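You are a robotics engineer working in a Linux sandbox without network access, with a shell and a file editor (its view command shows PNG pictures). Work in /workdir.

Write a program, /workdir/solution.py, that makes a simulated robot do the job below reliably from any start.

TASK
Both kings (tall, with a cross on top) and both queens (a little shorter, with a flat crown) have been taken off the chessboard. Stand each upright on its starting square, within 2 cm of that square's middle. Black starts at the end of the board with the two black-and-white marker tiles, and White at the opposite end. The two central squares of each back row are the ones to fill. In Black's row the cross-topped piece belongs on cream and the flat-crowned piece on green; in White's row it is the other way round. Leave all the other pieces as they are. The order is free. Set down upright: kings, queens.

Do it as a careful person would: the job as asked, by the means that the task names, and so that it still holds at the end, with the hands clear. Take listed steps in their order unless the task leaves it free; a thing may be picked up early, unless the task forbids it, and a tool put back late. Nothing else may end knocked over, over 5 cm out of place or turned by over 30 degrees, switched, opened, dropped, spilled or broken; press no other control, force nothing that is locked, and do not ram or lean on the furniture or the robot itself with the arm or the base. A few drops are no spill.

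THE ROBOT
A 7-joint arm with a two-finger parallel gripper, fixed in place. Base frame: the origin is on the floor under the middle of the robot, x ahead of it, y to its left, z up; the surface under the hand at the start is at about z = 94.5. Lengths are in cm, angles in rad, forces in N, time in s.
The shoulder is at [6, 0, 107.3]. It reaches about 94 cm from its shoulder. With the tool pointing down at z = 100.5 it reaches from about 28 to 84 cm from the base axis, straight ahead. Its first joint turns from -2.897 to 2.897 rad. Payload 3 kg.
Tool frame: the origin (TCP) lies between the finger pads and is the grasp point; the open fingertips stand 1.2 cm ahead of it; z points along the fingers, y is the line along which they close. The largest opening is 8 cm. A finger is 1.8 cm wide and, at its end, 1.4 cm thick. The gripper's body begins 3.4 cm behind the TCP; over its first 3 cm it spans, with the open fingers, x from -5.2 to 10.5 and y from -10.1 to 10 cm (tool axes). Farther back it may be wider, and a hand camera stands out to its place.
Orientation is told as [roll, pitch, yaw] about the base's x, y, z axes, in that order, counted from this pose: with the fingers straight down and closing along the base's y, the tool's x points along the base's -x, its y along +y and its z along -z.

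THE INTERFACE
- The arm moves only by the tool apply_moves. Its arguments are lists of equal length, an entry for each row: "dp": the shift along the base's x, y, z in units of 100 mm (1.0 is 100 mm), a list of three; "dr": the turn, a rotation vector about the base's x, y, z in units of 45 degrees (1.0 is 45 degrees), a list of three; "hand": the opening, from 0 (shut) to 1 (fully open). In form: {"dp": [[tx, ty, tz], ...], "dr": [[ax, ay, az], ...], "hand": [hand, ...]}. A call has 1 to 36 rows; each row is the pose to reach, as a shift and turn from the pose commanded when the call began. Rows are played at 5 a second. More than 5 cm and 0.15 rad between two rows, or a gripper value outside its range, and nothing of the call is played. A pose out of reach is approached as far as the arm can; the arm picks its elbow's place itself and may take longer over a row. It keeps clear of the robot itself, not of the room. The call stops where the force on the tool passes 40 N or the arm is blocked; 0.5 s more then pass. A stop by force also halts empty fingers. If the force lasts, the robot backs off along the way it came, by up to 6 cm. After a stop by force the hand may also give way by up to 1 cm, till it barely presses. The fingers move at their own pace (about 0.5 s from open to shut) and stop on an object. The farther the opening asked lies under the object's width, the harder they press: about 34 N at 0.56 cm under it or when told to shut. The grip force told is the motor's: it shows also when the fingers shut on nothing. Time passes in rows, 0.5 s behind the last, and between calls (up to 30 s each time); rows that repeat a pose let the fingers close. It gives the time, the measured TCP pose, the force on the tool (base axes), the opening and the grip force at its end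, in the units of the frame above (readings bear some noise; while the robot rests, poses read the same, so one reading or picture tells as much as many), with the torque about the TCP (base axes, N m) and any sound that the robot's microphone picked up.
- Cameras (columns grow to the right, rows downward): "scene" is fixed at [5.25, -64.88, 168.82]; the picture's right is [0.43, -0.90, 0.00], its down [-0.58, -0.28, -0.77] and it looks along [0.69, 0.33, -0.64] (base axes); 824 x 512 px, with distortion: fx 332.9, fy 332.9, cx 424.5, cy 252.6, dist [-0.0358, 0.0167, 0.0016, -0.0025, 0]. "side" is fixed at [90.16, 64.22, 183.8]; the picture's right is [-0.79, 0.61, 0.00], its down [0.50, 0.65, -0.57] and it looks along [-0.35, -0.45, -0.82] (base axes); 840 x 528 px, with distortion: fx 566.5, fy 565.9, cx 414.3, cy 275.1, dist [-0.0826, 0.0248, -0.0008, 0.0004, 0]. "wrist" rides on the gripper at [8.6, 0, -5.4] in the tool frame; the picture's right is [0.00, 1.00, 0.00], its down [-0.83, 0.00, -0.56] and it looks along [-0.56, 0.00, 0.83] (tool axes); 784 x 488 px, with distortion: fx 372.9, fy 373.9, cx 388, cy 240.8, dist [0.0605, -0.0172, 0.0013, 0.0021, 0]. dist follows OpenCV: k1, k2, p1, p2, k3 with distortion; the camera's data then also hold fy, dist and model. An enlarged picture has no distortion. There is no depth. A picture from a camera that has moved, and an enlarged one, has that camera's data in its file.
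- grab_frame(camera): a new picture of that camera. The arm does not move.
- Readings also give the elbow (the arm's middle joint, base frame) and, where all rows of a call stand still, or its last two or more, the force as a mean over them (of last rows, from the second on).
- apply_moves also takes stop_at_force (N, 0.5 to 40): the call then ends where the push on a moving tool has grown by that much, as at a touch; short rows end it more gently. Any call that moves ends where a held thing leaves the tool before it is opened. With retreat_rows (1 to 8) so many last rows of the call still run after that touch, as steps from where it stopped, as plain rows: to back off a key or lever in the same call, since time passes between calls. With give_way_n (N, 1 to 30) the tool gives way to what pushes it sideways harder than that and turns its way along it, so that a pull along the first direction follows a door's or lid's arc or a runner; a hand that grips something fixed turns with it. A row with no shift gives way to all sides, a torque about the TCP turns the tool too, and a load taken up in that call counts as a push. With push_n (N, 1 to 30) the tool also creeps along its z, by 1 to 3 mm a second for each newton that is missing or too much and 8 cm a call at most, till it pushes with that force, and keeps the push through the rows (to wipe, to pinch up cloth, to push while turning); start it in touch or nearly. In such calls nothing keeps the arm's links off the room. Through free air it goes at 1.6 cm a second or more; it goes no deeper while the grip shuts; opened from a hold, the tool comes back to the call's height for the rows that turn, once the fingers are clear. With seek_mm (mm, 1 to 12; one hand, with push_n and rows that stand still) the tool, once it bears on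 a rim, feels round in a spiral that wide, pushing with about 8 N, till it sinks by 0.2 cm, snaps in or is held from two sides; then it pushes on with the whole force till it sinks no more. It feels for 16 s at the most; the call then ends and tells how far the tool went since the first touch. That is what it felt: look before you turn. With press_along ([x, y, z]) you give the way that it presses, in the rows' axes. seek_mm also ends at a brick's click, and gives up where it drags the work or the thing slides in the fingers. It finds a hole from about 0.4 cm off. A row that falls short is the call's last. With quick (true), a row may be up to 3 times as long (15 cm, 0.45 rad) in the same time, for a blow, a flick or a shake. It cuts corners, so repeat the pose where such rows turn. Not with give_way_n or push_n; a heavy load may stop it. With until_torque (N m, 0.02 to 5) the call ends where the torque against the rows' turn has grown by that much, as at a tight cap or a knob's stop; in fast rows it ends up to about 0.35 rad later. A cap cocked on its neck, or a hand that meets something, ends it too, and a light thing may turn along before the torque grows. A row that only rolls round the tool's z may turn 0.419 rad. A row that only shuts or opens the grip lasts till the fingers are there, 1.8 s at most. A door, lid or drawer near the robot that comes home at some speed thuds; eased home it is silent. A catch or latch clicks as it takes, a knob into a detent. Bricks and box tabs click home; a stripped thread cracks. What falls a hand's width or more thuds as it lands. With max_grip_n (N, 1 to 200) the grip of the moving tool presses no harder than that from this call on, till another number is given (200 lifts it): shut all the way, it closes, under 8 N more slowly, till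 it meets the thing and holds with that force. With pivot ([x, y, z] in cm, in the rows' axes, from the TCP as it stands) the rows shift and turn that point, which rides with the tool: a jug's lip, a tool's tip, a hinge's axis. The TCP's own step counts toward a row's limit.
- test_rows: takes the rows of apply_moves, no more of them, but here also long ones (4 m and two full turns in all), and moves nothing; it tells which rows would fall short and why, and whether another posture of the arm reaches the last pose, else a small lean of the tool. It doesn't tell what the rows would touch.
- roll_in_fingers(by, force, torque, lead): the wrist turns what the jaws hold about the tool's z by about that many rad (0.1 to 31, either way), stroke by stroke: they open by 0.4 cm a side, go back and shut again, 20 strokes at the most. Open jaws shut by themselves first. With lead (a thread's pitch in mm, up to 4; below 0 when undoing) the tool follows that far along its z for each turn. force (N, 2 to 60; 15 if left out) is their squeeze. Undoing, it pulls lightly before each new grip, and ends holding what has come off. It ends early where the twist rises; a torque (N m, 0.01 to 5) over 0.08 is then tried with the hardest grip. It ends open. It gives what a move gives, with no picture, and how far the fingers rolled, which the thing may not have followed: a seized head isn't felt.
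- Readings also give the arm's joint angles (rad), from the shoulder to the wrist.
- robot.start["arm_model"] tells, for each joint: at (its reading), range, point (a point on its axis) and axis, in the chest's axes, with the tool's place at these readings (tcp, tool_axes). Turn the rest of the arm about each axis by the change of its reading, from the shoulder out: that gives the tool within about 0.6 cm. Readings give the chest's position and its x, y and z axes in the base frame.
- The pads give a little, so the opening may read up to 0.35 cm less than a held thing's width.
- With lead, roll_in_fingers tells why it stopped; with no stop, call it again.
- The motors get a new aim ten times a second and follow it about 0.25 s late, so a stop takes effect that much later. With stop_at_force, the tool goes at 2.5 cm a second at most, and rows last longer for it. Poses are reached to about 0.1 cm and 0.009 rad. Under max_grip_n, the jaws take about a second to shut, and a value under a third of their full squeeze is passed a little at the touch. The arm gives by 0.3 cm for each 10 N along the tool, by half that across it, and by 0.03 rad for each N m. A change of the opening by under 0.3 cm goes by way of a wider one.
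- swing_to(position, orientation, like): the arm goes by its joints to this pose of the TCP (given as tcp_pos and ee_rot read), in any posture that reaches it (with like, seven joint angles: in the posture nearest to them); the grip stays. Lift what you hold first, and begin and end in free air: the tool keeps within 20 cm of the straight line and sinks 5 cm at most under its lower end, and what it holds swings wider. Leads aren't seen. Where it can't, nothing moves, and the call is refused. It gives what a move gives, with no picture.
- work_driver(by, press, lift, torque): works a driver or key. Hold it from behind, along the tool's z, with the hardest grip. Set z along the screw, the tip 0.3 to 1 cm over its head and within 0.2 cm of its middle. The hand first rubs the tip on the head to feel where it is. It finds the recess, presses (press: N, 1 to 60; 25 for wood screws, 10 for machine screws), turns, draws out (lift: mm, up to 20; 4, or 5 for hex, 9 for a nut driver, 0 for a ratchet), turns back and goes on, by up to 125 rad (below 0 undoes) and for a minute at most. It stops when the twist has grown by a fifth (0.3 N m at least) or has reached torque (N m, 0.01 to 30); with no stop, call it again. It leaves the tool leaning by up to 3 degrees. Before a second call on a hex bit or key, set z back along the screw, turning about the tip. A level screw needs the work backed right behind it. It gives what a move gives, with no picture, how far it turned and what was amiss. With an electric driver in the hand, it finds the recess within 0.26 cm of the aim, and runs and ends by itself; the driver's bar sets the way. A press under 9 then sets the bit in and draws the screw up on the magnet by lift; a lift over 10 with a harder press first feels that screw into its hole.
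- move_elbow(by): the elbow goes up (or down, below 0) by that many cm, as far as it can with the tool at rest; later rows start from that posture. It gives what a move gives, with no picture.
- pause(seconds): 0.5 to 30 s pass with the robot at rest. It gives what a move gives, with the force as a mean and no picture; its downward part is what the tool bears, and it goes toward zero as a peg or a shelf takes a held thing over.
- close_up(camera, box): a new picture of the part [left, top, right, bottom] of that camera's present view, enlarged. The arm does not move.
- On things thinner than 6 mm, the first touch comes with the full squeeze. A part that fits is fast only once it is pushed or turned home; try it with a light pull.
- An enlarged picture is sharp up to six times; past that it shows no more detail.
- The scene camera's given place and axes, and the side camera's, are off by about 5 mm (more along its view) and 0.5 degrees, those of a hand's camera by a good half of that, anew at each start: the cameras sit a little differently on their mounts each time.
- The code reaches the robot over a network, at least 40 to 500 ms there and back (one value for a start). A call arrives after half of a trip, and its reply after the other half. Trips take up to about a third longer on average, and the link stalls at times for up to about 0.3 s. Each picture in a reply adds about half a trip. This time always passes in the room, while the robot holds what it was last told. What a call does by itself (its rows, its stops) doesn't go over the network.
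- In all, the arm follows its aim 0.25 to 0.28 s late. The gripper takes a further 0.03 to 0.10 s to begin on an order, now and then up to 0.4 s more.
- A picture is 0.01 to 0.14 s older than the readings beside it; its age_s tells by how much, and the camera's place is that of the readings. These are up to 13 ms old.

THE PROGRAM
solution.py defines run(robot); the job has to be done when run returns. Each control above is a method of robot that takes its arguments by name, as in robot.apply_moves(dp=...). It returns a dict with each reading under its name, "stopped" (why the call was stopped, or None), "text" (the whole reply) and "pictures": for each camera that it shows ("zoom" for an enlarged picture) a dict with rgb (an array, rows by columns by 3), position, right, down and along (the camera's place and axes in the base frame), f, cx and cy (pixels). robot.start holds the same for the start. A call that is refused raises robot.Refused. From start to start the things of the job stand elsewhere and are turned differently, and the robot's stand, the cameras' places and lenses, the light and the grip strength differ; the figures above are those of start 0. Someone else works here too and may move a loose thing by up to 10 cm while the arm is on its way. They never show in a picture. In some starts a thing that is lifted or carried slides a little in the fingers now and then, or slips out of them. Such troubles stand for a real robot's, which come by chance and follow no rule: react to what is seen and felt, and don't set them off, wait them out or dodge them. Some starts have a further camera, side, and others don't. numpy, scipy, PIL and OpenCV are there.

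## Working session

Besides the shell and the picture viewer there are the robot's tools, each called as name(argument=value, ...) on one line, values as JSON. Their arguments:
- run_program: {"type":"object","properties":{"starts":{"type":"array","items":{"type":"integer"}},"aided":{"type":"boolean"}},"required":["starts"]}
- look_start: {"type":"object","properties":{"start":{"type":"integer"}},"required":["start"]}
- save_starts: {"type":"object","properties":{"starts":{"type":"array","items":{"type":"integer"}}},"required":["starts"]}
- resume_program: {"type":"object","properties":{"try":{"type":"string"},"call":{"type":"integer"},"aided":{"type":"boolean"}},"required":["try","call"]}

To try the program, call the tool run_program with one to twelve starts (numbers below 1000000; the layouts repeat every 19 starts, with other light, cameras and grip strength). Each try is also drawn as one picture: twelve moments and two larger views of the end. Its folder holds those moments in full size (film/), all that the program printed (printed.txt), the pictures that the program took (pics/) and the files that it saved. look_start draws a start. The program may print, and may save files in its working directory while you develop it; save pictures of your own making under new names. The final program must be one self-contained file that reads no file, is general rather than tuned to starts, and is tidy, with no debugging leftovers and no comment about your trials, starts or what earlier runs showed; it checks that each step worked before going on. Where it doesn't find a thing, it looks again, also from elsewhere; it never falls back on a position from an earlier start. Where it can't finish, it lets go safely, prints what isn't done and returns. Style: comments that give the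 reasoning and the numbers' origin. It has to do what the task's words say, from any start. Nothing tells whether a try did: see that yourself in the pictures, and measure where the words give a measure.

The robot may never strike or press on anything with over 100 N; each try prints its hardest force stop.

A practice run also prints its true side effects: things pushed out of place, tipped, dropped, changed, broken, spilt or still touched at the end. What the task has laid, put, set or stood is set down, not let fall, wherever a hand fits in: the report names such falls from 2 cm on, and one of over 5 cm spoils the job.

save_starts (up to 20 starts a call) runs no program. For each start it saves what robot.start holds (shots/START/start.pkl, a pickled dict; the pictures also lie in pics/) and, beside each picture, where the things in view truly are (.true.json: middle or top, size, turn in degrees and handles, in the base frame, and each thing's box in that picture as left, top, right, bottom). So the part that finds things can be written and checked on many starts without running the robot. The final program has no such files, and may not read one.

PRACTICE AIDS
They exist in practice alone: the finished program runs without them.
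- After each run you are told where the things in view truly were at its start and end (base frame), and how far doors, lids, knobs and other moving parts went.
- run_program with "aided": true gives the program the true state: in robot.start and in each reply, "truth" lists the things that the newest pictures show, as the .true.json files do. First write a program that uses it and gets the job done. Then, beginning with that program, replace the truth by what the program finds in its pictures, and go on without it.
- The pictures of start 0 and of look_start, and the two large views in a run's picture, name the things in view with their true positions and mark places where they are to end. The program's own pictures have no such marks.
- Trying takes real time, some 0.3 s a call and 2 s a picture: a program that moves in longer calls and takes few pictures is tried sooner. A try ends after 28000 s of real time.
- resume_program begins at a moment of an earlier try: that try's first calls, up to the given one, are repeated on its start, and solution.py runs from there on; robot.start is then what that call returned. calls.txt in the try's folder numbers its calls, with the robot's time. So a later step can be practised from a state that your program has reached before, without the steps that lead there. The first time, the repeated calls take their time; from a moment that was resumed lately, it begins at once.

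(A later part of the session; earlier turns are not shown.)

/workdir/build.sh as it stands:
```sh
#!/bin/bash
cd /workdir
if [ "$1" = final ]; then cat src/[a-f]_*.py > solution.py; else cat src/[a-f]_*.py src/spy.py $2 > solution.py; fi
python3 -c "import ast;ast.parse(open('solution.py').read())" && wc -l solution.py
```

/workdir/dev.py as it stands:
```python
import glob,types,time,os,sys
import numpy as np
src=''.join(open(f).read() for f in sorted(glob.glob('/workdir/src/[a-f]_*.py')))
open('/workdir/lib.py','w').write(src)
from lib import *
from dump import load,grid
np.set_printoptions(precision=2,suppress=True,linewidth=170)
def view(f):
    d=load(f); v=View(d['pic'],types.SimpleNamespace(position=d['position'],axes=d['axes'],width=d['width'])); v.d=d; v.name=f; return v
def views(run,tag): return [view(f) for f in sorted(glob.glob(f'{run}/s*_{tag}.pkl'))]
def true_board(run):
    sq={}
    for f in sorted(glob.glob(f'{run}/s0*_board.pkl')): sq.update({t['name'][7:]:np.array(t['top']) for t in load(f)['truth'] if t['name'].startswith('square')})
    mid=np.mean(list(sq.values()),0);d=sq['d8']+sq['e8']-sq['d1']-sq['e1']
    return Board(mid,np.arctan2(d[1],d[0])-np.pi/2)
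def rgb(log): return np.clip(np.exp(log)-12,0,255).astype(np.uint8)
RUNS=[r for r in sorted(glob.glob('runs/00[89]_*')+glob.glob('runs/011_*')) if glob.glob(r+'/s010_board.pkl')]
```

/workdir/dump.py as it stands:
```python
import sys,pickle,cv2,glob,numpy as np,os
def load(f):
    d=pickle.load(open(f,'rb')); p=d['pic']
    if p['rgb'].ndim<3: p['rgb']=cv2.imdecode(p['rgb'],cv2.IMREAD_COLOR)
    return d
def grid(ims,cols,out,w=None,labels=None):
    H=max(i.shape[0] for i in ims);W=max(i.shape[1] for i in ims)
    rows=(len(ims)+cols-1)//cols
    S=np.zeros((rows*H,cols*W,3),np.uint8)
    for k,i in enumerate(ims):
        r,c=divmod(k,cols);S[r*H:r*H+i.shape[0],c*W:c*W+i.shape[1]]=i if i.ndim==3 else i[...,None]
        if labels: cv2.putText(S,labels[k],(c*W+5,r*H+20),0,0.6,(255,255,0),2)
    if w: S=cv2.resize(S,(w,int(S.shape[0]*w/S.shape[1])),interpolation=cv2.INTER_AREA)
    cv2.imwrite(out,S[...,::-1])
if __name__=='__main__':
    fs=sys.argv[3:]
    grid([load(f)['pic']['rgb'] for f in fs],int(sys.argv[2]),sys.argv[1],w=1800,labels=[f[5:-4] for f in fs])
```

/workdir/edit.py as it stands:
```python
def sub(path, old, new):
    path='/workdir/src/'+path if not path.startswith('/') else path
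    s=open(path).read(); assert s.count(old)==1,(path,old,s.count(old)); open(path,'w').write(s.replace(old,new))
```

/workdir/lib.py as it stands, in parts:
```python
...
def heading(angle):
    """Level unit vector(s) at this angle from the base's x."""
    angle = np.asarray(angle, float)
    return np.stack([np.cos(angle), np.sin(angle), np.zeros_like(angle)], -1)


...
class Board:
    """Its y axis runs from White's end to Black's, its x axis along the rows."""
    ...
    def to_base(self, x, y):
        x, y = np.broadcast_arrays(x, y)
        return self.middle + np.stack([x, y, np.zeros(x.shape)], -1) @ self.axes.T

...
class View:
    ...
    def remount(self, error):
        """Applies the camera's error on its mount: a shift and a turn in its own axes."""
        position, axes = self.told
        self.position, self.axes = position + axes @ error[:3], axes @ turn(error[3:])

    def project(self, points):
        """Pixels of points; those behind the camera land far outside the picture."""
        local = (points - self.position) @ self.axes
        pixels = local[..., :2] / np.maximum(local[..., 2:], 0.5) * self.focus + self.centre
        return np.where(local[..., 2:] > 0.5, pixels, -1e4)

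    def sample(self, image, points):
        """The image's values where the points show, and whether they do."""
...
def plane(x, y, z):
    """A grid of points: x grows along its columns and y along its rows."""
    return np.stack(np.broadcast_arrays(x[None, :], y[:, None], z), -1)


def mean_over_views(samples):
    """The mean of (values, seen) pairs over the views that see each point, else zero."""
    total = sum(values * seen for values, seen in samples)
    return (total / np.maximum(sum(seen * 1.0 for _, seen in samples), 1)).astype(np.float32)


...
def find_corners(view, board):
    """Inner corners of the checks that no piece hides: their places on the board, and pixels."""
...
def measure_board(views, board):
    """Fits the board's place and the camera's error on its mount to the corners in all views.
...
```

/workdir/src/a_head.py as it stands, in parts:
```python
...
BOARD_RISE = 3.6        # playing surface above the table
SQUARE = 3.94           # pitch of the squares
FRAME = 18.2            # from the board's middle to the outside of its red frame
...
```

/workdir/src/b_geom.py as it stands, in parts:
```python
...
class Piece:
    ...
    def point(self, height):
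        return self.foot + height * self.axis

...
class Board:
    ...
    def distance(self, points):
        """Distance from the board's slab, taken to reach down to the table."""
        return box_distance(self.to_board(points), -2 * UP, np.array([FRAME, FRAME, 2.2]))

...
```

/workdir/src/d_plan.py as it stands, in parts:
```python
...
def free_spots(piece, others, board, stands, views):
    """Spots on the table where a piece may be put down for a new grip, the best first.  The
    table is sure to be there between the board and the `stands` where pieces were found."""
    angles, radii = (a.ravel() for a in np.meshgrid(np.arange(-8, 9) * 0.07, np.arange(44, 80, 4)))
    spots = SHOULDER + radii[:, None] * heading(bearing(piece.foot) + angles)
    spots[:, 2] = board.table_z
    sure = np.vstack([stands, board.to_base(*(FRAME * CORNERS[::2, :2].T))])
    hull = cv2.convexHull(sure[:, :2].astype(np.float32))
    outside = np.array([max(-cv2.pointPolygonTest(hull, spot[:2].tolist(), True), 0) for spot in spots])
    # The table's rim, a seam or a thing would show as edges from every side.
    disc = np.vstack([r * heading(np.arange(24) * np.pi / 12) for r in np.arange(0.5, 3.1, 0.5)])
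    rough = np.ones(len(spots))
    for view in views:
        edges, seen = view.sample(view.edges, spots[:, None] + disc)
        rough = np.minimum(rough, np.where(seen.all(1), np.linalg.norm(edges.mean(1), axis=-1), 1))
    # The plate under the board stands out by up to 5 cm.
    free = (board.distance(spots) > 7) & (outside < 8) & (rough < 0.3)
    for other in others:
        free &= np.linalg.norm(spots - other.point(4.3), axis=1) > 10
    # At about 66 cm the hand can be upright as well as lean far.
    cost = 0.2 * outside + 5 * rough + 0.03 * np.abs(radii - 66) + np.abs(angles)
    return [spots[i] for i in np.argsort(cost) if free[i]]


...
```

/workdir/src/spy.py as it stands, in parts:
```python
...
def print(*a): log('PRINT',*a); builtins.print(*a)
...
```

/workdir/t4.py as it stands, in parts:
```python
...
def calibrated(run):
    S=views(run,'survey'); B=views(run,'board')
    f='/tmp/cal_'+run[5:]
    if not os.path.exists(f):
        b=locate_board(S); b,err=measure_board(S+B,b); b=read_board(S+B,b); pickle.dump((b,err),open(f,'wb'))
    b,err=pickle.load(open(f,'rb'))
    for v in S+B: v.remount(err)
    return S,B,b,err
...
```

```bash
cd /workdir; cat runs/012_start7/log.txt; cat runs/012_start13/log.txt
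```

```text
survey #1 t=1.0
board [53.0, 39.0, 97.9] 1.0 34 #32 t=46.8
  examine s15 [74.2, 10.2, 94.3]  0.80 -> black queen [74.1, 10.1, 94.3]  s=0.77 [true queen d=[-0.1, -0.1, 0.2] tilt 0]
  examine s17 [41.2, 1.5, 94.3]  0.70 -> white king [41.5, 1.9, 94.3]  s=0.79 [true king d=[-0.1, -0.1, 0.1] tilt 0]
  examine s19 [28.3, 12.3, 94.3]  0.69 -> white queen [28.1, 12.2, 94.3]  s=0.57 [true queen d=[-0.1, 0.1, 0.2] tilt 0]
  examine s21 [97.0, -2.4, 94.3]  0.63 -> black king [97.2, -2.3, 94.3]  s=0.75 [true king d=[-0.2, -0.0, 0.1] tilt 0]
PLAN white queen 25.3 -> [78.7, 22.0, 94.3] 76.0 [7.2, -20.0] [1.4, 1.4] 3.1s #52 t=94.6
  taken w 1.52 [true queen d=[0.1, -0.0, 0.2] tilt 0] #60 t=112.5
     ! 65 apply_moves 128.8 [78.83, 22.05, 101.47] w 1.43 ["stopped in row 18: the force on the tool changed by as much as was asked; the commanded pose now lies on the row's line, as far along as the tool got"]
  release at [-0.0, 0.0, -0.1] w 1.43 F [0.6, 0.4, -0.1] [true queen d=[-0.2, -0.1, -0.2] tilt 0]
  put [true queen d=[-0.1, -0.0, -0.0] tilt 0] #67 t=133.2
  confirm s25 x1 black queen [74.4, 10.1, 94.3]  s=0.75 [true queen d=[-0.4, -0.1, 0.2] tilt 0]
  confirm s26 x1 white king [41.6, 1.8, 94.3]  s=0.89 [true king d=[-0.2, -0.0, 0.1] tilt 0]
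  confirm s27 x1 white queen [79.0, 22.1, 94.3]  s=0.94 [true queen d=[-0.4, -0.1, 0.2] tilt 0]
  confirm s28 x1 black king [97.2, -2.4, 94.3]  s=0.73 [true king d=[-0.2, 0.1, 0.1] tilt 0]
PLAN white king 35.7 -> [55.2, 25.3, 97.9] 55.3 [6.7, 0.0] [1.6, 1.5] 1.5s #76 t=143.7
  taken w 1.62 [true king d=[-0.2, -0.3, 0.2] tilt 1] #85 t=160.0
     ! 89 apply_moves 171.4 [55.24, 25.21, 104.63] w 1.58 ["stopped in row 17: the force on the tool changed by as much as was asked; the commanded pose now lies on the row's line, as far along as the tool got"]
  release at [0.1, -0.1, 0.0] w 1.58 F [-0.6, -0.2, 0.6] [true king d=[-0.2, -0.1, 0.9] tilt 1]
  put [true king d=[-0.2, -0.3, 0.5] tilt 0] #91 t=175.1
  confirm s31 x1 white king [55.3, 25.1, 97.9]  s=0.78 [true king d=[-0.3, -0.1, 0.1] tilt 0]
  confirm s32 x1 black queen [74.2, 10.0, 94.3]  s=0.74 [true queen d=[-0.2, -0.0, 0.2] tilt 0]
  confirm s33 x1 white queen [79.0, 22.1, 94.3]  s=0.94 [true queen d=[-0.4, -0.1, 0.2] tilt 0]
  confirm s34 x1 black king [97.2, -2.3, 94.3]  s=0.73 [true king d=[-0.2, -0.0, 0.1] tilt 0]
PLAN white queen 76.3 -> [51.2, 25.2, 97.9] 51.8 [7.2, 10.0] [1.4, 1.4] 1.0s #99 t=182.9
  taken w 1.49 [true queen d=[0.2, 0.1, 0.2] tilt 0] #106 t=199.9
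     ! 111 apply_moves 211.7 [51.4, 25.22, 105.02] w 1.46 ["stopped in row 18: the force on the tool changed by as much as was asked; the commanded pose now lies on the row's line, as far along as the tool got"]
  release at [0.1, 0.0, -0.1] w 1.46 F [0.1, -0.7, 0.2] [true queen d=[0.1, -0.0, -0.1] tilt 0]
  put [true queen d=[0.3, -0.0, -0.0] tilt 0] #113 t=215.4
  confirm s37 x1 white queen [51.9, 25.3, 97.9]  s=0.65 [true queen d=[-0.4, -0.1, 0.2] tilt 0]
  confirm s38 x1 black queen [74.4, 10.1, 94.3]  s=0.75 [true queen d=[-0.4, -0.1, 0.2] tilt 0]
  confirm s39 x1 black king [97.2, -2.3, 94.3]  s=0.75 [true king d=[-0.2, -0.0, 0.1] tilt 0]
PLAN black king 91.2 -> [65.9, 2.7, 94.3] 60.0 [6.7, 45.0] [1.0, 1.2] 1.4s #119 t=223.6
  taken w 1.64 [true king d=[-0.1, 0.0, 0.2] tilt 0] #127 t=242.7
     ! 132 apply_moves 256.5 [65.96, 2.76, 100.98] w 1.64 ["stopped in row 17: the force on the tool changed by as much as was asked; the commanded pose now lies on the row's line, as far along as the tool got"]
  release at [0.1, 0.0, -0.0] w 1.64 F [-0.3, -0.7, 0.4] [true king d=[-0.1, 0.0, 0.9] tilt 0]
  put [true king d=[-0.0, 0.1, 0.5] tilt 0] #134 t=261.2
  confirm s42 x1 black queen [74.3, 10.0, 94.3]  s=0.76 [true queen d=[-0.3, -0.0, 0.2] tilt 0]
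  confirm s43 x1 black king [66.1, 2.8, 94.3]  s=0.73 [true king d=[-0.2, -0.0, 0.1] tilt 0]
PLAN black king 60.2 -> [54.7, 52.9, 97.9] 71.9 [6.7, 0.0] [1.6, 0.6] 1.3s #140 t=267.9
  taken w 1.59 [true king d=[-0.1, -0.2, 0.2] tilt 0] #146 t=280.4
     ! 152 apply_moves 293.9 [54.82, 52.82, 104.53] w 1.59 ["stopped in row 17: the force on the tool changed by as much as was asked; the commanded pose now lies on the row's line, as far along as the tool got"]
  release at [0.1, -0.0, 0.0] w 1.59 F [0.0, -0.6, 0.6] [true king d=[0.2, -0.2, 1.0] tilt 0]
  put [true king d=[0.3, -0.3, 0.5] tilt 0] #154 t=297.7
  confirm s46 x1 black king [55.2, 52.8, 97.9]  s=0.81 [true king d=[-0.2, -0.2, 0.1] tilt 0]
  confirm s47 x1 black queen [74.3, 10.1, 94.3]  s=0.75 [true queen d=[-0.3, -0.1, 0.2] tilt 0]
PLAN black queen 69.1 -> [50.8, 52.8, 97.9] 69.2 [7.2, 0.0] [1.6, 1.5] 0.4s #158 t=303.5
  taken w 1.53 [true queen d=[-0.2, -0.2, 0.2] tilt 0] #166 t=317.5
     ! 170 apply_moves 328.7 [50.7, 52.73, 105.1] w 1.5 ["stopped in row 18: the force on the tool changed by as much as was asked; the commanded pose now lies on the row's line, as far along as the tool got"]
  release at [-0.1, -0.1, -0.0] w 1.5 F [0.7, -0.3, 0.9] [true queen d=[0.3, -0.0, -0.2] tilt 0]
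  put [true queen d=[0.2, -0.1, -0.0] tilt 0] #172 t=332.6
  confirm s50 x1 black queen [51.2, 52.9, 97.9]  s=0.84 [true queen d=[-0.2, -0.2, 0.2] tilt 0]
PLAN none #174 t=336.2
  confirm s51 x1 black queen [51.2, 52.8, 97.9]  s=0.84 [true queen d=[-0.2, -0.1, 0.2] tilt 0]
  confirm s52 x1 white king [55.3, 25.1, 97.9]  s=0.63 [true king d=[-0.3, -0.1, 0.1] tilt 0]
  confirm s53 x1 white queen [51.9, 25.4, 97.9]  s=0.66 [true queen d=[-0.4, -0.2, 0.2] tilt 0]
  confirm s54 x1 black king [55.1, 52.8, 97.9]  s=0.83 [true king d=[-0.1, -0.2, 0.1] tilt 0]
END #182 t=342.1 55
survey #1 t=1.0
board [73.8, 39.1, 97.9] 1.0 35 #33 t=55.0
  examine s15 [54.1, -0.3, 94.3]  0.84 -> black queen [54.4, -0.0, 94.3]  s=0.83 [true queen d=[-0.0, -0.1, 0.2] tilt 0]
  examine s17 [51.1, 6.6, 94.3]  0.71 -> white queen [51.2, 6.5, 94.3]  s=0.85 [true queen d=[-0.1, -0.1, 0.2] tilt 0]
  examine s19 [97.9, -5.7, 94.3]  0.69 -> black king [98.1, -5.5, 94.3]  s=0.80 [true king d=[0.0, -0.0, 0.1] tilt 0]
  examine s21 [74.8, 2.1, 94.3]  0.68 -> white king [74.6, 2.3, 94.3]  s=0.83 [true king d=[-0.0, -0.1, 0.1] tilt 0]
PLAN white king 68.7 -> [76.0, 25.3, 97.9] 74.5 [6.7, 10.0] [1.5, 1.4] 2.8s #50 t=95.3
  taken w 1.67 [true king d=[-0.1, -0.0, 0.1] tilt 1] #56 t=110.1
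     ! 60 apply_moves 122.7 [75.99, 25.28, 104.62] w 1.66 ["stopped in row 18: the force on the tool changed by as much as was asked; the commanded pose now lies on the row's line, as far along as the tool got"]
  release at [-0.0, -0.0, 0.0] w 1.66 F [-0.5, 0.1, 0.7] [true king d=[0.1, 0.0, 0.9] tilt 1]
  put [true king d=[0.1, 0.1, 0.5] tilt 0] #62 t=126.8
  confirm s25 x1 white king [76.2, 25.5, 97.9]  s=0.74 [true king d=[-0.1, -0.1, 0.1] tilt 0]
  confirm s26 x1 black queen [54.4, -0.1, 94.3]  s=0.87 [true queen d=[-0.0, -0.0, 0.2] tilt 0]
  confirm s27 x1 white queen [51.2, 6.4, 94.3]  s=0.94 [true queen d=[-0.1, -0.0, 0.2] tilt 0]
  confirm s28 x1 black king [98.1, -5.4, 94.3]  s=0.83 [true king d=[-0.0, -0.1, 0.1] tilt 0]
PLAN white queen 45.7 -> [72.1, 25.3, 97.9] 70.8 [7.2, 0.0] [1.6, 1.5] 1.0s #71 t=139.8
  taken w 1.58 [true queen d=[-0.1, -0.1, 0.2] tilt 0] #78 t=154.0
     ! 83 apply_moves 166.7 [72.14, 25.24, 105.16] w 1.56 ["stopped in row 18: the force on the tool changed by as much as was asked; the commanded pose now lies on the row's line, as far along as the tool got"]
  release at [-0.0, -0.0, -0.1] w 1.56 F [-0.5, 0.0, 0.0] [true queen d=[0.2, -0.0, -0.3] tilt 0]
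  put [true queen d=[0.2, -0.1, -0.0] tilt 0] #85 t=170.8
  confirm s31 x1 white queen [72.4, 25.4, 97.9]  s=0.68 [true queen d=[-0.1, -0.2, 0.2] tilt 0]
  confirm s32 x1 black queen [54.5, -0.1, 94.3]  s=0.87 [true queen d=[-0.1, -0.0, 0.2] tilt 0]
  confirm s33 x1 black king [98.1, -5.5, 94.3]  s=0.83 [true king d=[-0.0, -0.0, 0.1] tilt 0]
PLAN black king 92.3 -> [69.8, 5.2, 94.3] 64.0 [6.7, 50.0] [1.0, 1.1] 1.2s #92 t=181.3
  taken w 1.64 [true king d=[0.0, -0.0, 0.2] tilt 1] #101 t=200.4
     ! 106 apply_moves 214.9 [69.79, 5.16, 101.04] w 1.64 ["stopped in row 17: the force on the tool changed by as much as was asked; the commanded pose now lies on the row's line, as far along as the tool got"]
  release at [-0.0, -0.0, -0.0] w 1.64 F [0.5, 0.6, 0.3] [true king d=[0.0, -0.1, 0.9] tilt 0]
  put [true king d=[0.0, -0.1, 0.5] tilt 0] #108 t=219.8
  confirm s36 x1 black queen [54.5, -0.1, 94.3]  s=0.87 [true queen d=[-0.1, -0.0, 0.2] tilt 0]
  confirm s37 x1 black king [69.8, 5.1, 94.3]  s=0.84 [true king d=[0.0, -0.0, 0.1] tilt 0]
PLAN black king 64.0 -> [75.6, 52.9, 97.9] 87.4 [7.2, 40.0] [0.4, -1.1] 0.9s #114 t=227.9
  taken w 1.71 [true king d=[-0.0, -0.0, 0.2] tilt 0] #122 t=244.8
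     ! 127 apply_moves 257.9 [75.57, 52.84, 105.18] w 1.71 ["stopped in row 18: the force on the tool changed by as much as was asked; the commanded pose now lies on the row's line, as far along as the tool got"]
  release at [0.1, -0.0, -0.0] w 1.71 F [0.4, 0.2, 0.1] [true king d=[0.0, 0.1, 0.3] tilt 0]
  put [true king d=[0.0, -0.0, 0.5] tilt 0] #129 t=262.2
  confirm s40 x1 black king [75.5, 52.9, 97.9]  s=0.83 [true king d=[0.1, -0.0, 0.1] tilt 0]
  confirm s41 x1 black queen [54.4, -0.1, 94.3]  s=0.87 [true queen d=[-0.0, -0.0, 0.2] tilt 0]
PLAN black queen 48.4 -> [71.6, 52.8, 97.9] 84.2 [7.2, 30.0] [1.3, 0.5] 0.5s #134 t=272.6
  taken w 1.62 [true queen d=[0.1, -0.1, 0.2] tilt 0] #142 t=288.4
     ! 148 apply_moves 302.6 [71.64, 52.78, 105.13] w 1.65 ["stopped in row 19: the force on the tool changed by as much as was asked; the commanded pose now lies on the row's line, as far along as the tool got"]
  release at [0.0, -0.1, -0.0] w 1.65 F [-0.5, -0.4, 0.2] [true queen d=[0.1, 0.0, -0.2] tilt 0]
  put [true queen d=[-0.0, -0.0, -0.0] tilt 0] #150 t=306.7
  confirm s44 x1 black queen [71.7, 52.9, 97.9]  s=0.83 [true queen d=[-0.1, -0.1, 0.2] tilt 0]
PLAN none #152 t=311.7
  confirm s45 x1 black queen [71.7, 52.9, 97.9]  s=0.85 [true queen d=[-0.1, -0.1, 0.2] tilt 0]
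  confirm s46 x1 white queen [72.4, 25.4, 97.9]  s=0.69 [true queen d=[-0.1, -0.2, 0.2] tilt 0]
  confirm s47 x1 black king [75.5, 53.0, 97.9]  s=0.82 [true king d=[0.1, -0.1, 0.1] tilt 0]
  confirm s48 x1 white king [76.2, 25.5, 97.9]  s=0.64 [true king d=[-0.1, -0.1, 0.1] tilt 0]
END #161 t=321.8 49
```

```bash
cd /workdir; cat > t20.py <<'EOF'
from dev import *
import lib
for pitch in (3.94,3.92):
  lib.SQUARE=pitch; out=[]
  for run in RUNS[:17:2]:
    S=views(run,'survey'); B=views(run,'board'); tb=true_board(run)
    b,err=measure_board(S+B,replace(tb))
    mis=np.concatenate([np.linalg.norm(v.project(b.to_base(*pl.T))-px,axis=1) for v in S+B for pl,px in [find_corners(v,b)]])
    out.append((*(b.middle-tb.middle),np.median(mis)))
  out=np.array(out); print(pitch,out.mean(0),out.std(0), np.round(out[:,3].mean(),3))
EOF
python3 t20.py
cat > t21.py <<'EOF'
from dev import *
import lib
ims=[]
for run in ('runs/012_start7','runs/012_start13','runs/009_start15','runs/009_start5'):
    S=views(run,'survey')
    if '012' in run:
        d=load(sorted(glob.glob(run+'/s*_examine.pkl'))[0]); err=d['mount']; b=Board(**d['board'])
    else:
        from t4 import calibrated
        S,B,b,err=calibrated(run)
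    for v in S: v.remount(err)
    pts=plane(np.arange(20,110,1.),np.arange(-75,60,1.),b.table_z)
    disc=np.vstack([r*heading(np.arange(24)*np.pi/12) for r in np.arange(0.5,3.1,0.25)])
    spots=pts.reshape(-1,3); R=[]
    for v in S:
        e,seen=v.sample(v.edges,spots[:,None]+disc); R.append(np.where(seen.all(1),(np.linalg.norm(e,axis=-1)>0.3).mean(1),np.nan))
    R=np.array(R); 
    fine=plane(np.arange(20,110,.25),np.arange(-75,60,.25),b.table_z)
    top=rgb(np.dstack([mean_over_views([(l[...,k],s) for l,s in (v.sample(v.log,fine) for v in S)]) for k in range(3)]))
    m=np.nan_to_num(np.nanmin(R,0),nan=1).reshape(pts.shape[:2]); m2=np.nan_to_num(np.nanmedian(R,0),nan=1).reshape(pts.shape[:2])
    ims+=[top]+[cv2.resize(cv2.applyColorMap(np.clip(x*1275,0,255).astype(np.uint8),cv2.COLORMAP_JET)[...,::-1],top.shape[1::-1],interpolation=0) for x in (m,)]
grid(ims,4,'/tmp/g.png')
EOF
python3 t21.py 2>/dev/null
```

```text
3.94 [ 0.04  0.01 -0.15  0.32] [0.03 0.05 0.07 0.05] 0.324
3.92 [ 0.01  0.   -0.05  0.18] [0.03 0.04 0.07 0.06] 0.18
```

View /tmp/g.png

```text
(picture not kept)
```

```bash
cd /workdir; sed -i 's/for pitch in (3.94,3.92)/for pitch in (3.915,3.905)/' t20.py; python3 t20.py
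python3 - <<'EOF'
from edit import sub
sub('a_head.py','SQUARE = 3.94 ','SQUARE = 3.92 ')
sub('d_plan.py','''    # The table's rim, a seam or a thing would show as edges from every side.
    disc = np.vstack([r * heading(np.arange(24) * np.pi / 12) for r in np.arange(0.5, 3.1, 0.5)])
    rough = np.ones(len(spots))
    for view in views:
        edges, seen = view.sample(view.edges, spots[:, None] + disc)
        rough = np.minimum(rough, np.where(seen.all(1), np.linalg.norm(edges.mean(1), axis=-1), 1))
    # The plate under the board stands out by up to 5 cm.
    free = (board.distance(spots) > 7) & (outside < 8) & (rough < 0.3)
    for other in others:
        free &= np.linalg.norm(spots - other.point(4.3), axis=1) > 10
    # At about 66 cm the hand can be upright as well as lean far.
    cost = 0.2 * outside + 5 * rough + 0.03 * np.abs(radii - 66) + np.abs(angles)
''','''    # A seam, a rim or the plate under the board would show as edges in every view.
    disc = np.vstack([r * heading(np.arange(24) * np.pi / 12) for r in np.arange(0.5, 4.1, 0.25)])
    free = np.zeros(len(spots), bool)
    for view in views:
        edges, seen = view.sample(view.edges, spots[:, None] + disc)
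        free |= seen.all(1) & ((np.linalg.norm(edges, axis=-1) > 0.3).mean(1) < 0.03)
    free &= (board.distance(spots) > 8) & (outside < 7)
    for other in others:
        free &= np.linalg.norm(spots - other.point(4.3), axis=1) > 10
    # At about 66 cm the hand can be upright as well as lean far.
    cost = 0.1 * outside + 0.03 * np.abs(radii - 66) + 0.5 * np.abs(angles)
''')
sub('d_plan.py','np.meshgrid(np.arange(-8, 9) * 0.07, np.arange(44, 80, 4))','np.meshgrid(np.arange(-14, 15) * 0.06, np.arange(44, 80, 4))')
EOF
./build.sh dev
```

```text
3.915 [ 0.   -0.   -0.02  0.2 ] [0.03 0.04 0.07 0.06] 0.202
3.905 [-0.01 -0.01  0.03  0.3 ] [0.03 0.04 0.08 0.06] 0.304
1345 solution.py
```

run_program(starts=[20,21,23,28,29,34], aided=true)

```text
start 20: the program ran to its end; ended at 447 s after 231 calls; force stops 0; side effects: black king tipped; picture: runs/013_start20/film.png
truly, at the start (base frame, cm): chess king middle [96.2, -7.1, 99.3], turned 94.0 degrees; square e8 top [55.6, 52.8, 98.1], turned 1.0 degrees; chess queen middle [79.3, -0.8, 98.8], turned 68.0 degrees; square d8 top [51.7, 52.7, 98.1], turned 1.0 degrees; chess king middle [68.4, 1.8, 99.3], turned 110.0 degrees; square e1 top [56.1, 25.3, 98.1], turned 1.0 degrees; chess queen middle [32.9, -6.2, 98.8], turned 88.0 degrees; square d1 top [52.2, 25.2, 98.1], turned 1.0 degrees; chess knight middle [44.1, 25.2, 101.9], turned 150.0 degrees; chess pawn middle [40.3, 29.1, 101.1], turned -74.0 degrees; chess pawn middle [44.4, 29.0, 101.1], turned -176.0 degrees; chess rook middle [40.4, 25.0, 101.7], turned -118.0 degrees; chess pawn middle [48.2, 29.1, 101.1], turned -2.0 degrees; chess bishop middle [48.4, 25.2, 102.0], turned -179.0 degrees; chess pawn middle [48.0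, 41.0, 101.1], turned -27.0 degrees; chess pawn middle [52.1, 37.1, 101.1], turned -26.0 degrees
truly, at the end (base frame, cm): chess king middle [75.5, 13.9, 95.7], turned -112.0 degrees; square e8 top [55.6, 52.8, 98.1], turned 1.0 degrees; chess queen middle [51.7, 52.6, 102.4], turned -167.0 degrees; square d8 top [51.7, 52.7, 98.1], turned 1.0 degrees; chess king middle [56.1, 25.7, 102.9], turned 75.0 degrees; square e1 top [56.1, 25.3, 98.1], turned 1.0 degrees; chess queen middle [52.1, 25.4, 102.4], turned 54.0 degrees; square d1 top [52.2, 25.2, 98.1], turned 1.0 degrees; chess knight middle [44.1, 25.2, 101.9], turned 150.0 degrees; chess bishop middle [48.4, 25.2, 102.0], turned -179.0 degrees; chess rook middle [40.4, 25.0, 101.7], turned -118.0 degrees; chess pawn middle [48.2, 29.1, 101.1], turned -2.0 degrees; chess pawn middle [44.4, 29.0, 101.1], turned -176.0 degrees; chess bishop middle [60.0, 25.4, 102.0], turned 81.0 degrees; chess pawn middle [40.3, 29.1, 101.1], turned -74.0 degrees; chess pawn middle [60.1, 29.3, 101.1], turned -169.0 degrees
truly, parts that move: top drawer slides from 0 (shut) to 300 (open) mm: 0 at the start, 0 to 0 on the way, 0 at the end; middle drawer slides from 0 (shut) to 300 (open) mm: 0 at the start, 0 to 0 on the way, 0 at the end; clock start key slides from 0 (shut) to 2 (open) mm: -0 at the start, -0 to -0 on the way, -0 at the end; clock reset key slides from 0 (shut) to 2 (open) mm: -0 at the start, -0 to -0 on the way, -0 at the end; clock lever turns from -4 (shut) to 4 (open) degrees: -3.5 at the start, -3.5 to -3.5 on the way, -3.5 at the end
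Setback: a move ended early (stopped in row 13: the held thing left the tool; the commanded pose is now the measured one).
Setback: a move ended early (stopped in row 12: the held thing left the tool; the commanded pose is now the measured one).
Setback: a swing ended early (the held thing left the tool; the commanded pose is now the measured one).
Setback: the black king slipped out.
Setback: a swing ended early (the held thing left the tool; the commanded pose is now the measured one).
Not done: the black king isn't on its square.

start 21: the program ran to its end; ended at 295 s after 156 calls; force stops 0; side effects: none; picture: runs/013_start21/film.png
truly, at the start (base frame, cm): chess king middle [99.6, 3.6, 99.3], turned -89.0 degrees; square e8 top [49.3, 42.8, 98.1], turned 1.0 degrees; chess queen middle [92.5, 4.5, 98.8], turned -35.0 degrees; square d8 top [45.4, 42.7, 98.1], turned 1.0 degrees; chess king middle [59.0, -21.8, 99.3], turned -81.0 degrees; square e1 top [49.8, 15.3, 98.1], turned 1.0 degrees; chess queen middle [61.6, -16.1, 98.8], turned -173.0 degrees; square d1 top [45.9, 15.2, 98.1], turned 1.0 degrees; chess bishop middle [53.7, 15.4, 102.0], turned 81.0 degrees; chess bishop middle [42.1, 15.2, 102.0], turned -179.0 degrees; chess knight middle [37.8, 15.2, 101.9], turned 150.0 degrees; chess rook middle [61.4, 15.5, 101.7], turned -70.0 degrees; chess rook middle [34.1, 15.0, 101.7], turned -118.0 degrees; chess pawn middle [53.8, 19.3, 101.1], turned -169.0 degrees; chess pawn middle [41.9, 19.1, 101.1], turned -2.0 degrees; chess pawn middle [57.5, 19.3, 101.1], turned 90.0 degrees
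truly, at the end (base frame, cm): chess king middle [49.2, 42.8, 102.9], turned -98.0 degrees; square e8 top [49.3, 42.8, 98.1], turned 1.0 degrees; chess queen middle [45.4, 42.7, 102.4], turned -15.0 degrees; square d8 top [45.4, 42.7, 98.1], turned 1.0 degrees; chess king middle [49.7, 15.3, 102.9], turned -99.0 degrees; square e1 top [49.8, 15.3, 98.1], turned 1.0 degrees; chess queen middle [45.9, 15.4, 102.4], turned 162.0 degrees; square d1 top [45.9, 15.2, 98.1], turned 1.0 degrees; chess pawn middle [41.7, 31.0, 101.1], turned -27.0 degrees; chess pawn middle [45.6, 34.9, 101.1], turned -158.0 degrees; chess knight middle [37.8, 42.4, 101.9], turned -50.0 degrees; chess pawn middle [37.9, 38.6, 101.1], turned -156.0 degrees; chess bishop middle [41.5, 42.7, 102.0], turned -37.0 degrees; chess pawn middle [33.7, 38.5, 101.1], turned -16.0 degrees; chess pawn middle [45.8, 27.1, 101.1], turned -26.0 degrees; chess rook middle [33.5, 42.5, 101.7], turned 90.0 degrees
truly, parts that move: clock lever turns from -4 (shut) to 4 (open) degrees: -3.5 at the start, -3.5 to -3.5 on the way, -3.5 at the end; clock start key slides from 0 (shut) to 2 (open) mm: -0 at the start, -0 to -0 on the way, -0 at the end; clock reset key slides from 0 (shut) to 2 (open) mm: -0 at the start, -0 to -0 on the way, -0 at the end; top drawer slides from 0 (shut) to 300 (open) mm: 0 at the start, 0 to 0 on the way, 0 at the end

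start 23: the program ran to its end; ended at 349 s after 161 calls; force stops 0; side effects: none; picture: runs/013_start23/film.png
truly, at the start (base frame, cm): chess king middle [65.9, -58.9, 99.3], turned 161.0 degrees; square e8 top [80.3, -19.8, 98.1], turned -44.0 degrees; chess queen middle [61.3, -68.9, 98.8], turned 48.0 degrees; square d8 top [77.5, -17.1, 98.1], turned -44.0 degrees; chess king middle [32.5, -27.3, 99.3], turned 131.0 degrees; square e1 top [61.3, -39.6, 98.1], turned -44.0 degrees; chess queen middle [15.3, -32.0, 98.8], turned -66.0 degrees; square d1 top [58.4, -36.8, 98.1], turned -44.0 degrees
truly, at the end (base frame, cm): chess king middle [80.2, -19.9, 102.9], turned -140.0 degrees; square e8 top [80.3, -19.8, 98.1], turned -44.0 degrees; chess queen middle [77.7, -17.3, 102.4], turned 144.0 degrees; square d8 top [77.5, -17.1, 98.1], turned -44.0 degrees; chess king middle [61.2, -39.5, 102.9], turned 96.0 degrees; square e1 top [61.3, -39.6, 98.1], turned -44.0 degrees; chess queen middle [58.6, -36.8, 102.4], turned -88.0 degrees; square d1 top [58.4, -36.8, 98.1], turned -44.0 degrees; chess knight middle [71.9, -11.9, 101.9], turned -95.0 degrees; chess rook middle [69.0, -8.8, 101.7], turned 45.0 degrees; chess pawn middle [69.3, -14.6, 101.1], turned 159.0 degrees; chess pawn middle [66.3, -11.7, 101.1], turned -61.0 degrees; chess bishop middle [74.8, -14.3, 102.0], turned -82.0 degrees; chess pawn middle [66.6, -22.8, 101.1], turned -72.0 degrees; chess pawn middle [72.1, -22.7, 101.1], turned 157.0 degrees; chess pawn middle [77.5, -22.6, 101.1], turned -132.0 degrees
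truly, parts that move: clock lever turns from -4 (shut) to 4 (open) degrees: -3.5 at the start, -3.5 to -3.5 on the way, -3.5 at the end; clock start key slides from 0 (shut) to 2 (open) mm: -0 at the start, -0 to -0 on the way, -0 at the end; clock reset key slides from 0 (shut) to 2 (open) mm: -0 at the start, -0 to -0 on the way, -0 at the end

start 28: the program ran to its end; ended at 300 s after 152 calls; force stops 0; side effects: none; picture: runs/013_start28/film.png
truly, at the start (base frame, cm): chess king middle [91.1, -9.4, 99.3], turned -177.0 degrees; square e8 top [52.8, 42.8, 98.1], turned 1.0 degrees; chess queen middle [52.4, -6.7, 98.8], turned 157.0 degrees; square d8 top [48.9, 42.7, 98.1], turned 1.0 degrees; chess king middle [55.7, 2.8, 99.3], turned 95.0 degrees; square e1 top [53.3, 15.3, 98.1], turned 1.0 degrees; chess queen middle [59.2, -2.8, 98.8], turned -66.0 degrees; square d1 top [49.4, 15.2, 98.1], turned 1.0 degrees; chess bishop middle [45.6, 15.2, 102.0], turned -179.0 degrees; chess bishop middle [57.2, 15.4, 102.0], turned 81.0 degrees; chess knight middle [41.3, 15.2, 101.9], turned 150.0 degrees; chess rook middle [37.6, 15.0, 101.7], turned -118.0 degrees; chess rook middle [64.9, 15.5, 101.7], turned -70.0 degrees; chess pawn middle [45.4, 19.1, 101.1], turned -2.0 degrees; chess pawn middle [57.3, 19.3, 101.1], turned -169.0 degrees; chess pawn middle [41.6, 19.0, 101.1], turned -176.0 degrees
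truly, at the end (base frame, cm): chess king middle [52.8, 42.7, 102.9], turned 155.0 degrees; square e8 top [52.8, 42.8, 98.1], turned 1.0 degrees; chess queen middle [49.0, 42.6, 102.4], turned -73.0 degrees; square d8 top [48.9, 42.7, 98.1], turned 1.0 degrees; chess king middle [53.2, 15.4, 102.9], turned 20.0 degrees; square e1 top [53.3, 15.3, 98.1], turned 1.0 degrees; chess queen middle [49.3, 15.1, 102.4], turned -134.0 degrees; square d1 top [49.4, 15.2, 98.1], turned 1.0 degrees; chess knight middle [41.3, 15.2, 101.9], turned 150.0 degrees; chess bishop middle [45.6, 15.2, 102.0], turned -179.0 degrees; chess rook middle [37.6, 15.0, 101.7], turned -118.0 degrees; chess pawn middle [41.6, 19.0, 101.1], turned -176.0 degrees; chess pawn middle [45.4, 19.1, 101.1], turned -2.0 degrees; chess pawn middle [37.5, 19.1, 101.1], turned -74.0 degrees; chess bishop middle [57.2, 15.4, 102.0], turned 81.0 degrees; chess pawn middle [57.3, 19.3, 101.1], turned -169.0 degrees
truly, parts that move: clock start key slides from 0 (shut) to 2 (open) mm: -0 at the start, -0 to -0 on the way, -0 at the end; clock lever turns from -4 (shut) to 4 (open) degrees: -3.5 at the start, -3.5 to -3.5 on the way, -3.5 at the end; clock reset key slides from 0 (shut) to 2 (open) mm: -0 at the start, -0 to -0 on the way, -0 at the end

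start 29: the program ran to its end; ended at 247 s after 131 calls; force stops 0; side effects: none; picture: runs/013_start29/film.png
truly, at the start (base frame, cm): chess king middle [75.0, -7.1, 99.3], turned 36.0 degrees; square e8 top [53.6, 42.8, 98.1], turned 1.0 degrees; chess queen middle [79.0, -0.3, 98.8], turned 91.0 degrees; square d8 top [49.7, 42.7, 98.1], turned 1.0 degrees; chess king middle [62.0, -7.0, 99.3], turned -176.0 degrees; square e1 top [54.1, 15.3, 98.1], turned 1.0 degrees; chess queen middle [48.2, -5.8, 98.8], turned -150.0 degrees; square d1 top [50.2, 15.2, 98.1], turned 1.0 degrees; chess pawn middle [42.4, 19.0, 101.1], turned -176.0 degrees; chess pawn middle [38.3, 19.1, 101.1], turned -74.0 degrees; chess pawn middle [46.0, 31.0, 101.1], turned -27.0 degrees; chess knight middle [42.1, 15.2, 101.9], turned 150.0 degrees; chess pawn middle [46.2, 19.1, 101.1], turned -2.0 degrees; chess rook middle [38.4, 15.0, 101.7], turned -118.0 degrees; chess pawn middle [50.1, 27.1, 101.1], turned -26.0 degrees; chess bishop middle [46.4, 15.2, 102.0], turned -179.0 degrees
truly, at the end (base frame, cm): chess king middle [53.6, 42.8, 102.9], turned 144.0 degrees; square e8 top [53.6, 42.8, 98.1], turned 1.0 degrees; chess queen middle [49.7, 42.6, 102.4], turned -133.0 degrees; square d8 top [49.7, 42.7, 98.1], turned 1.0 degrees; chess king middle [54.1, 15.2, 102.9], turned 149.0 degrees; square e1 top [54.1, 15.3, 98.1], turned 1.0 degrees; chess queen middle [50.2, 15.3, 102.4], turned 178.0 degrees; square d1 top [50.2, 15.2, 98.1], turned 1.0 degrees; chess knight middle [42.1, 15.2, 101.9], turned 150.0 degrees; chess bishop middle [46.4, 15.2, 102.0], turned -179.0 degrees; chess rook middle [38.4, 15.0, 101.7], turned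 -118.0 degrees; chess pawn middle [42.4, 19.0, 101.1], turned -176.0 degrees; chess pawn middle [46.2, 19.1, 101.1], turned -2.0 degrees; chess pawn middle [38.3, 19.1, 101.1], turned -74.0 degrees; chess bishop middle [58.0, 15.4, 102.0], turned 81.0 degrees; chess pawn middle [58.1, 19.3, 101.1], turned -169.0 degrees
truly, parts that move: clock start key slides from 0 (shut) to 2 (open) mm: -0 at the start, -0 to -0 on the way, -0 at the end; top drawer slides from 0 (shut) to 300 (open) mm: 0 at the start, 0 to 0 on the way, 0 at the end; clock lever turns from -4 (shut) to 4 (open) degrees: -3.5 at the start, -3.5 to -3.5 on the way, -3.5 at the end

start 34: the program ran to its end; ended at 285 s after 132 calls; force stops 0; side effects: none; picture: runs/013_start34/film.png
truly, at the start (base frame, cm): chess king middle [71.4, 28.6, 99.3], turned -76.0 degrees; square e8 top [57.2, -47.0, 98.1], turned 136.0 degrees; chess queen middle [72.9, 1.3, 98.8], turned -42.0 degrees; square d8 top [60.0, -49.7, 98.1], turned 136.0 degrees; chess king middle [76.2, 6.2, 99.3], turned -1.0 degrees; square e1 top [76.3, -27.2, 98.1], turned 136.0 degrees; chess queen middle [91.9, -21.2, 98.8], turned 135.0 degrees; square d1 top [79.1, -30.0, 98.1], turned 136.0 degrees; clock lever middle [45.3, 21.3, 100.5], turned to -3.5 degrees (shut -4.0, open 4.0); clock reset key middle [48.0, 25.5, 97.9], slid to -0.0 (shut 0.0, open 0.2); clock start key middle [49.6, 24.0, 97.9], slid to -0.0 (shut 0.0, open 0.2); chess clock middle [46.3, 22.3, 97.1], turned 135.0 degrees; wooden tray middle [32.0, 33.8, 97.0], turned 135.0 degrees
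truly, at the end (base frame, cm): chess king middle [57.2, -47.0, 102.9], turned -50.0 degrees; square e8 top [57.2, -47.0, 98.1], turned 136.0 degrees; chess queen middle [59.9, -49.6, 102.4], turned -95.0 degrees; square d8 top [60.0, -49.7, 98.1], turned 136.0 degrees; chess king middle [76.3, -27.3, 102.9], turned 63.0 degrees; square e1 top [76.3, -27.2, 98.1], turned 136.0 degrees; chess queen middle [79.1, -30.2, 102.4], turned 82.0 degrees; square d1 top [79.1, -30.0, 98.1], turned 136.0 degrees; chess knight middle [67.9, -30.1, 101.9], turned -165.0 degrees; chess pawn middle [68.1, -35.6, 101.1], turned -167.0 degrees; chess pawn middle [70.6, -27.2, 101.1], turned -34.0 degrees; chess pawn middle [68.0, -24.6, 101.1], turned -135.0 degrees; chess pawn middle [70.8, -38.4, 101.1], turned 109.0 degrees; chess bishop middle [73.5, -24.6, 102.0], turned -144.0 degrees; chess pawn middle [65.1, -21.9, 101.1], turned 0.0 degrees; chess rook middle [67.9, -19.2, 101.7], turned 65.0 degrees
truly, parts that move: clock lever turns from -4 (shut) to 4 (open) degrees: -3.5 at the start, -3.5 to -3.5 on the way, -3.5 at the end; clock reset key slides from 0 (shut) to 2 (open) mm: -0 at the start, -0 to -0 on the way, -0 at the end; clock start key slides from 0 (shut) to 2 (open) mm: -0 at the start, -0 to -0 on the way, -0 at the end; submit key slides from 0 (shut) to 1 (open) mm: -0 at the start, -0 to -0 on the way, -0 at the end; new game key slides from 0 (shut) to 1 (open) mm: -0 at the start, -0 to -0 on the way, -0 at the end; console power button slides from 0 (shut) to 2 (open) mm: -0 at the start, -0 to -0 on the way, -0 at the end; emergency stop button slides from 0 (shut) to 6 (open) mm: 0 at the start, 0 to 0 on the way, 0 at the end
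```

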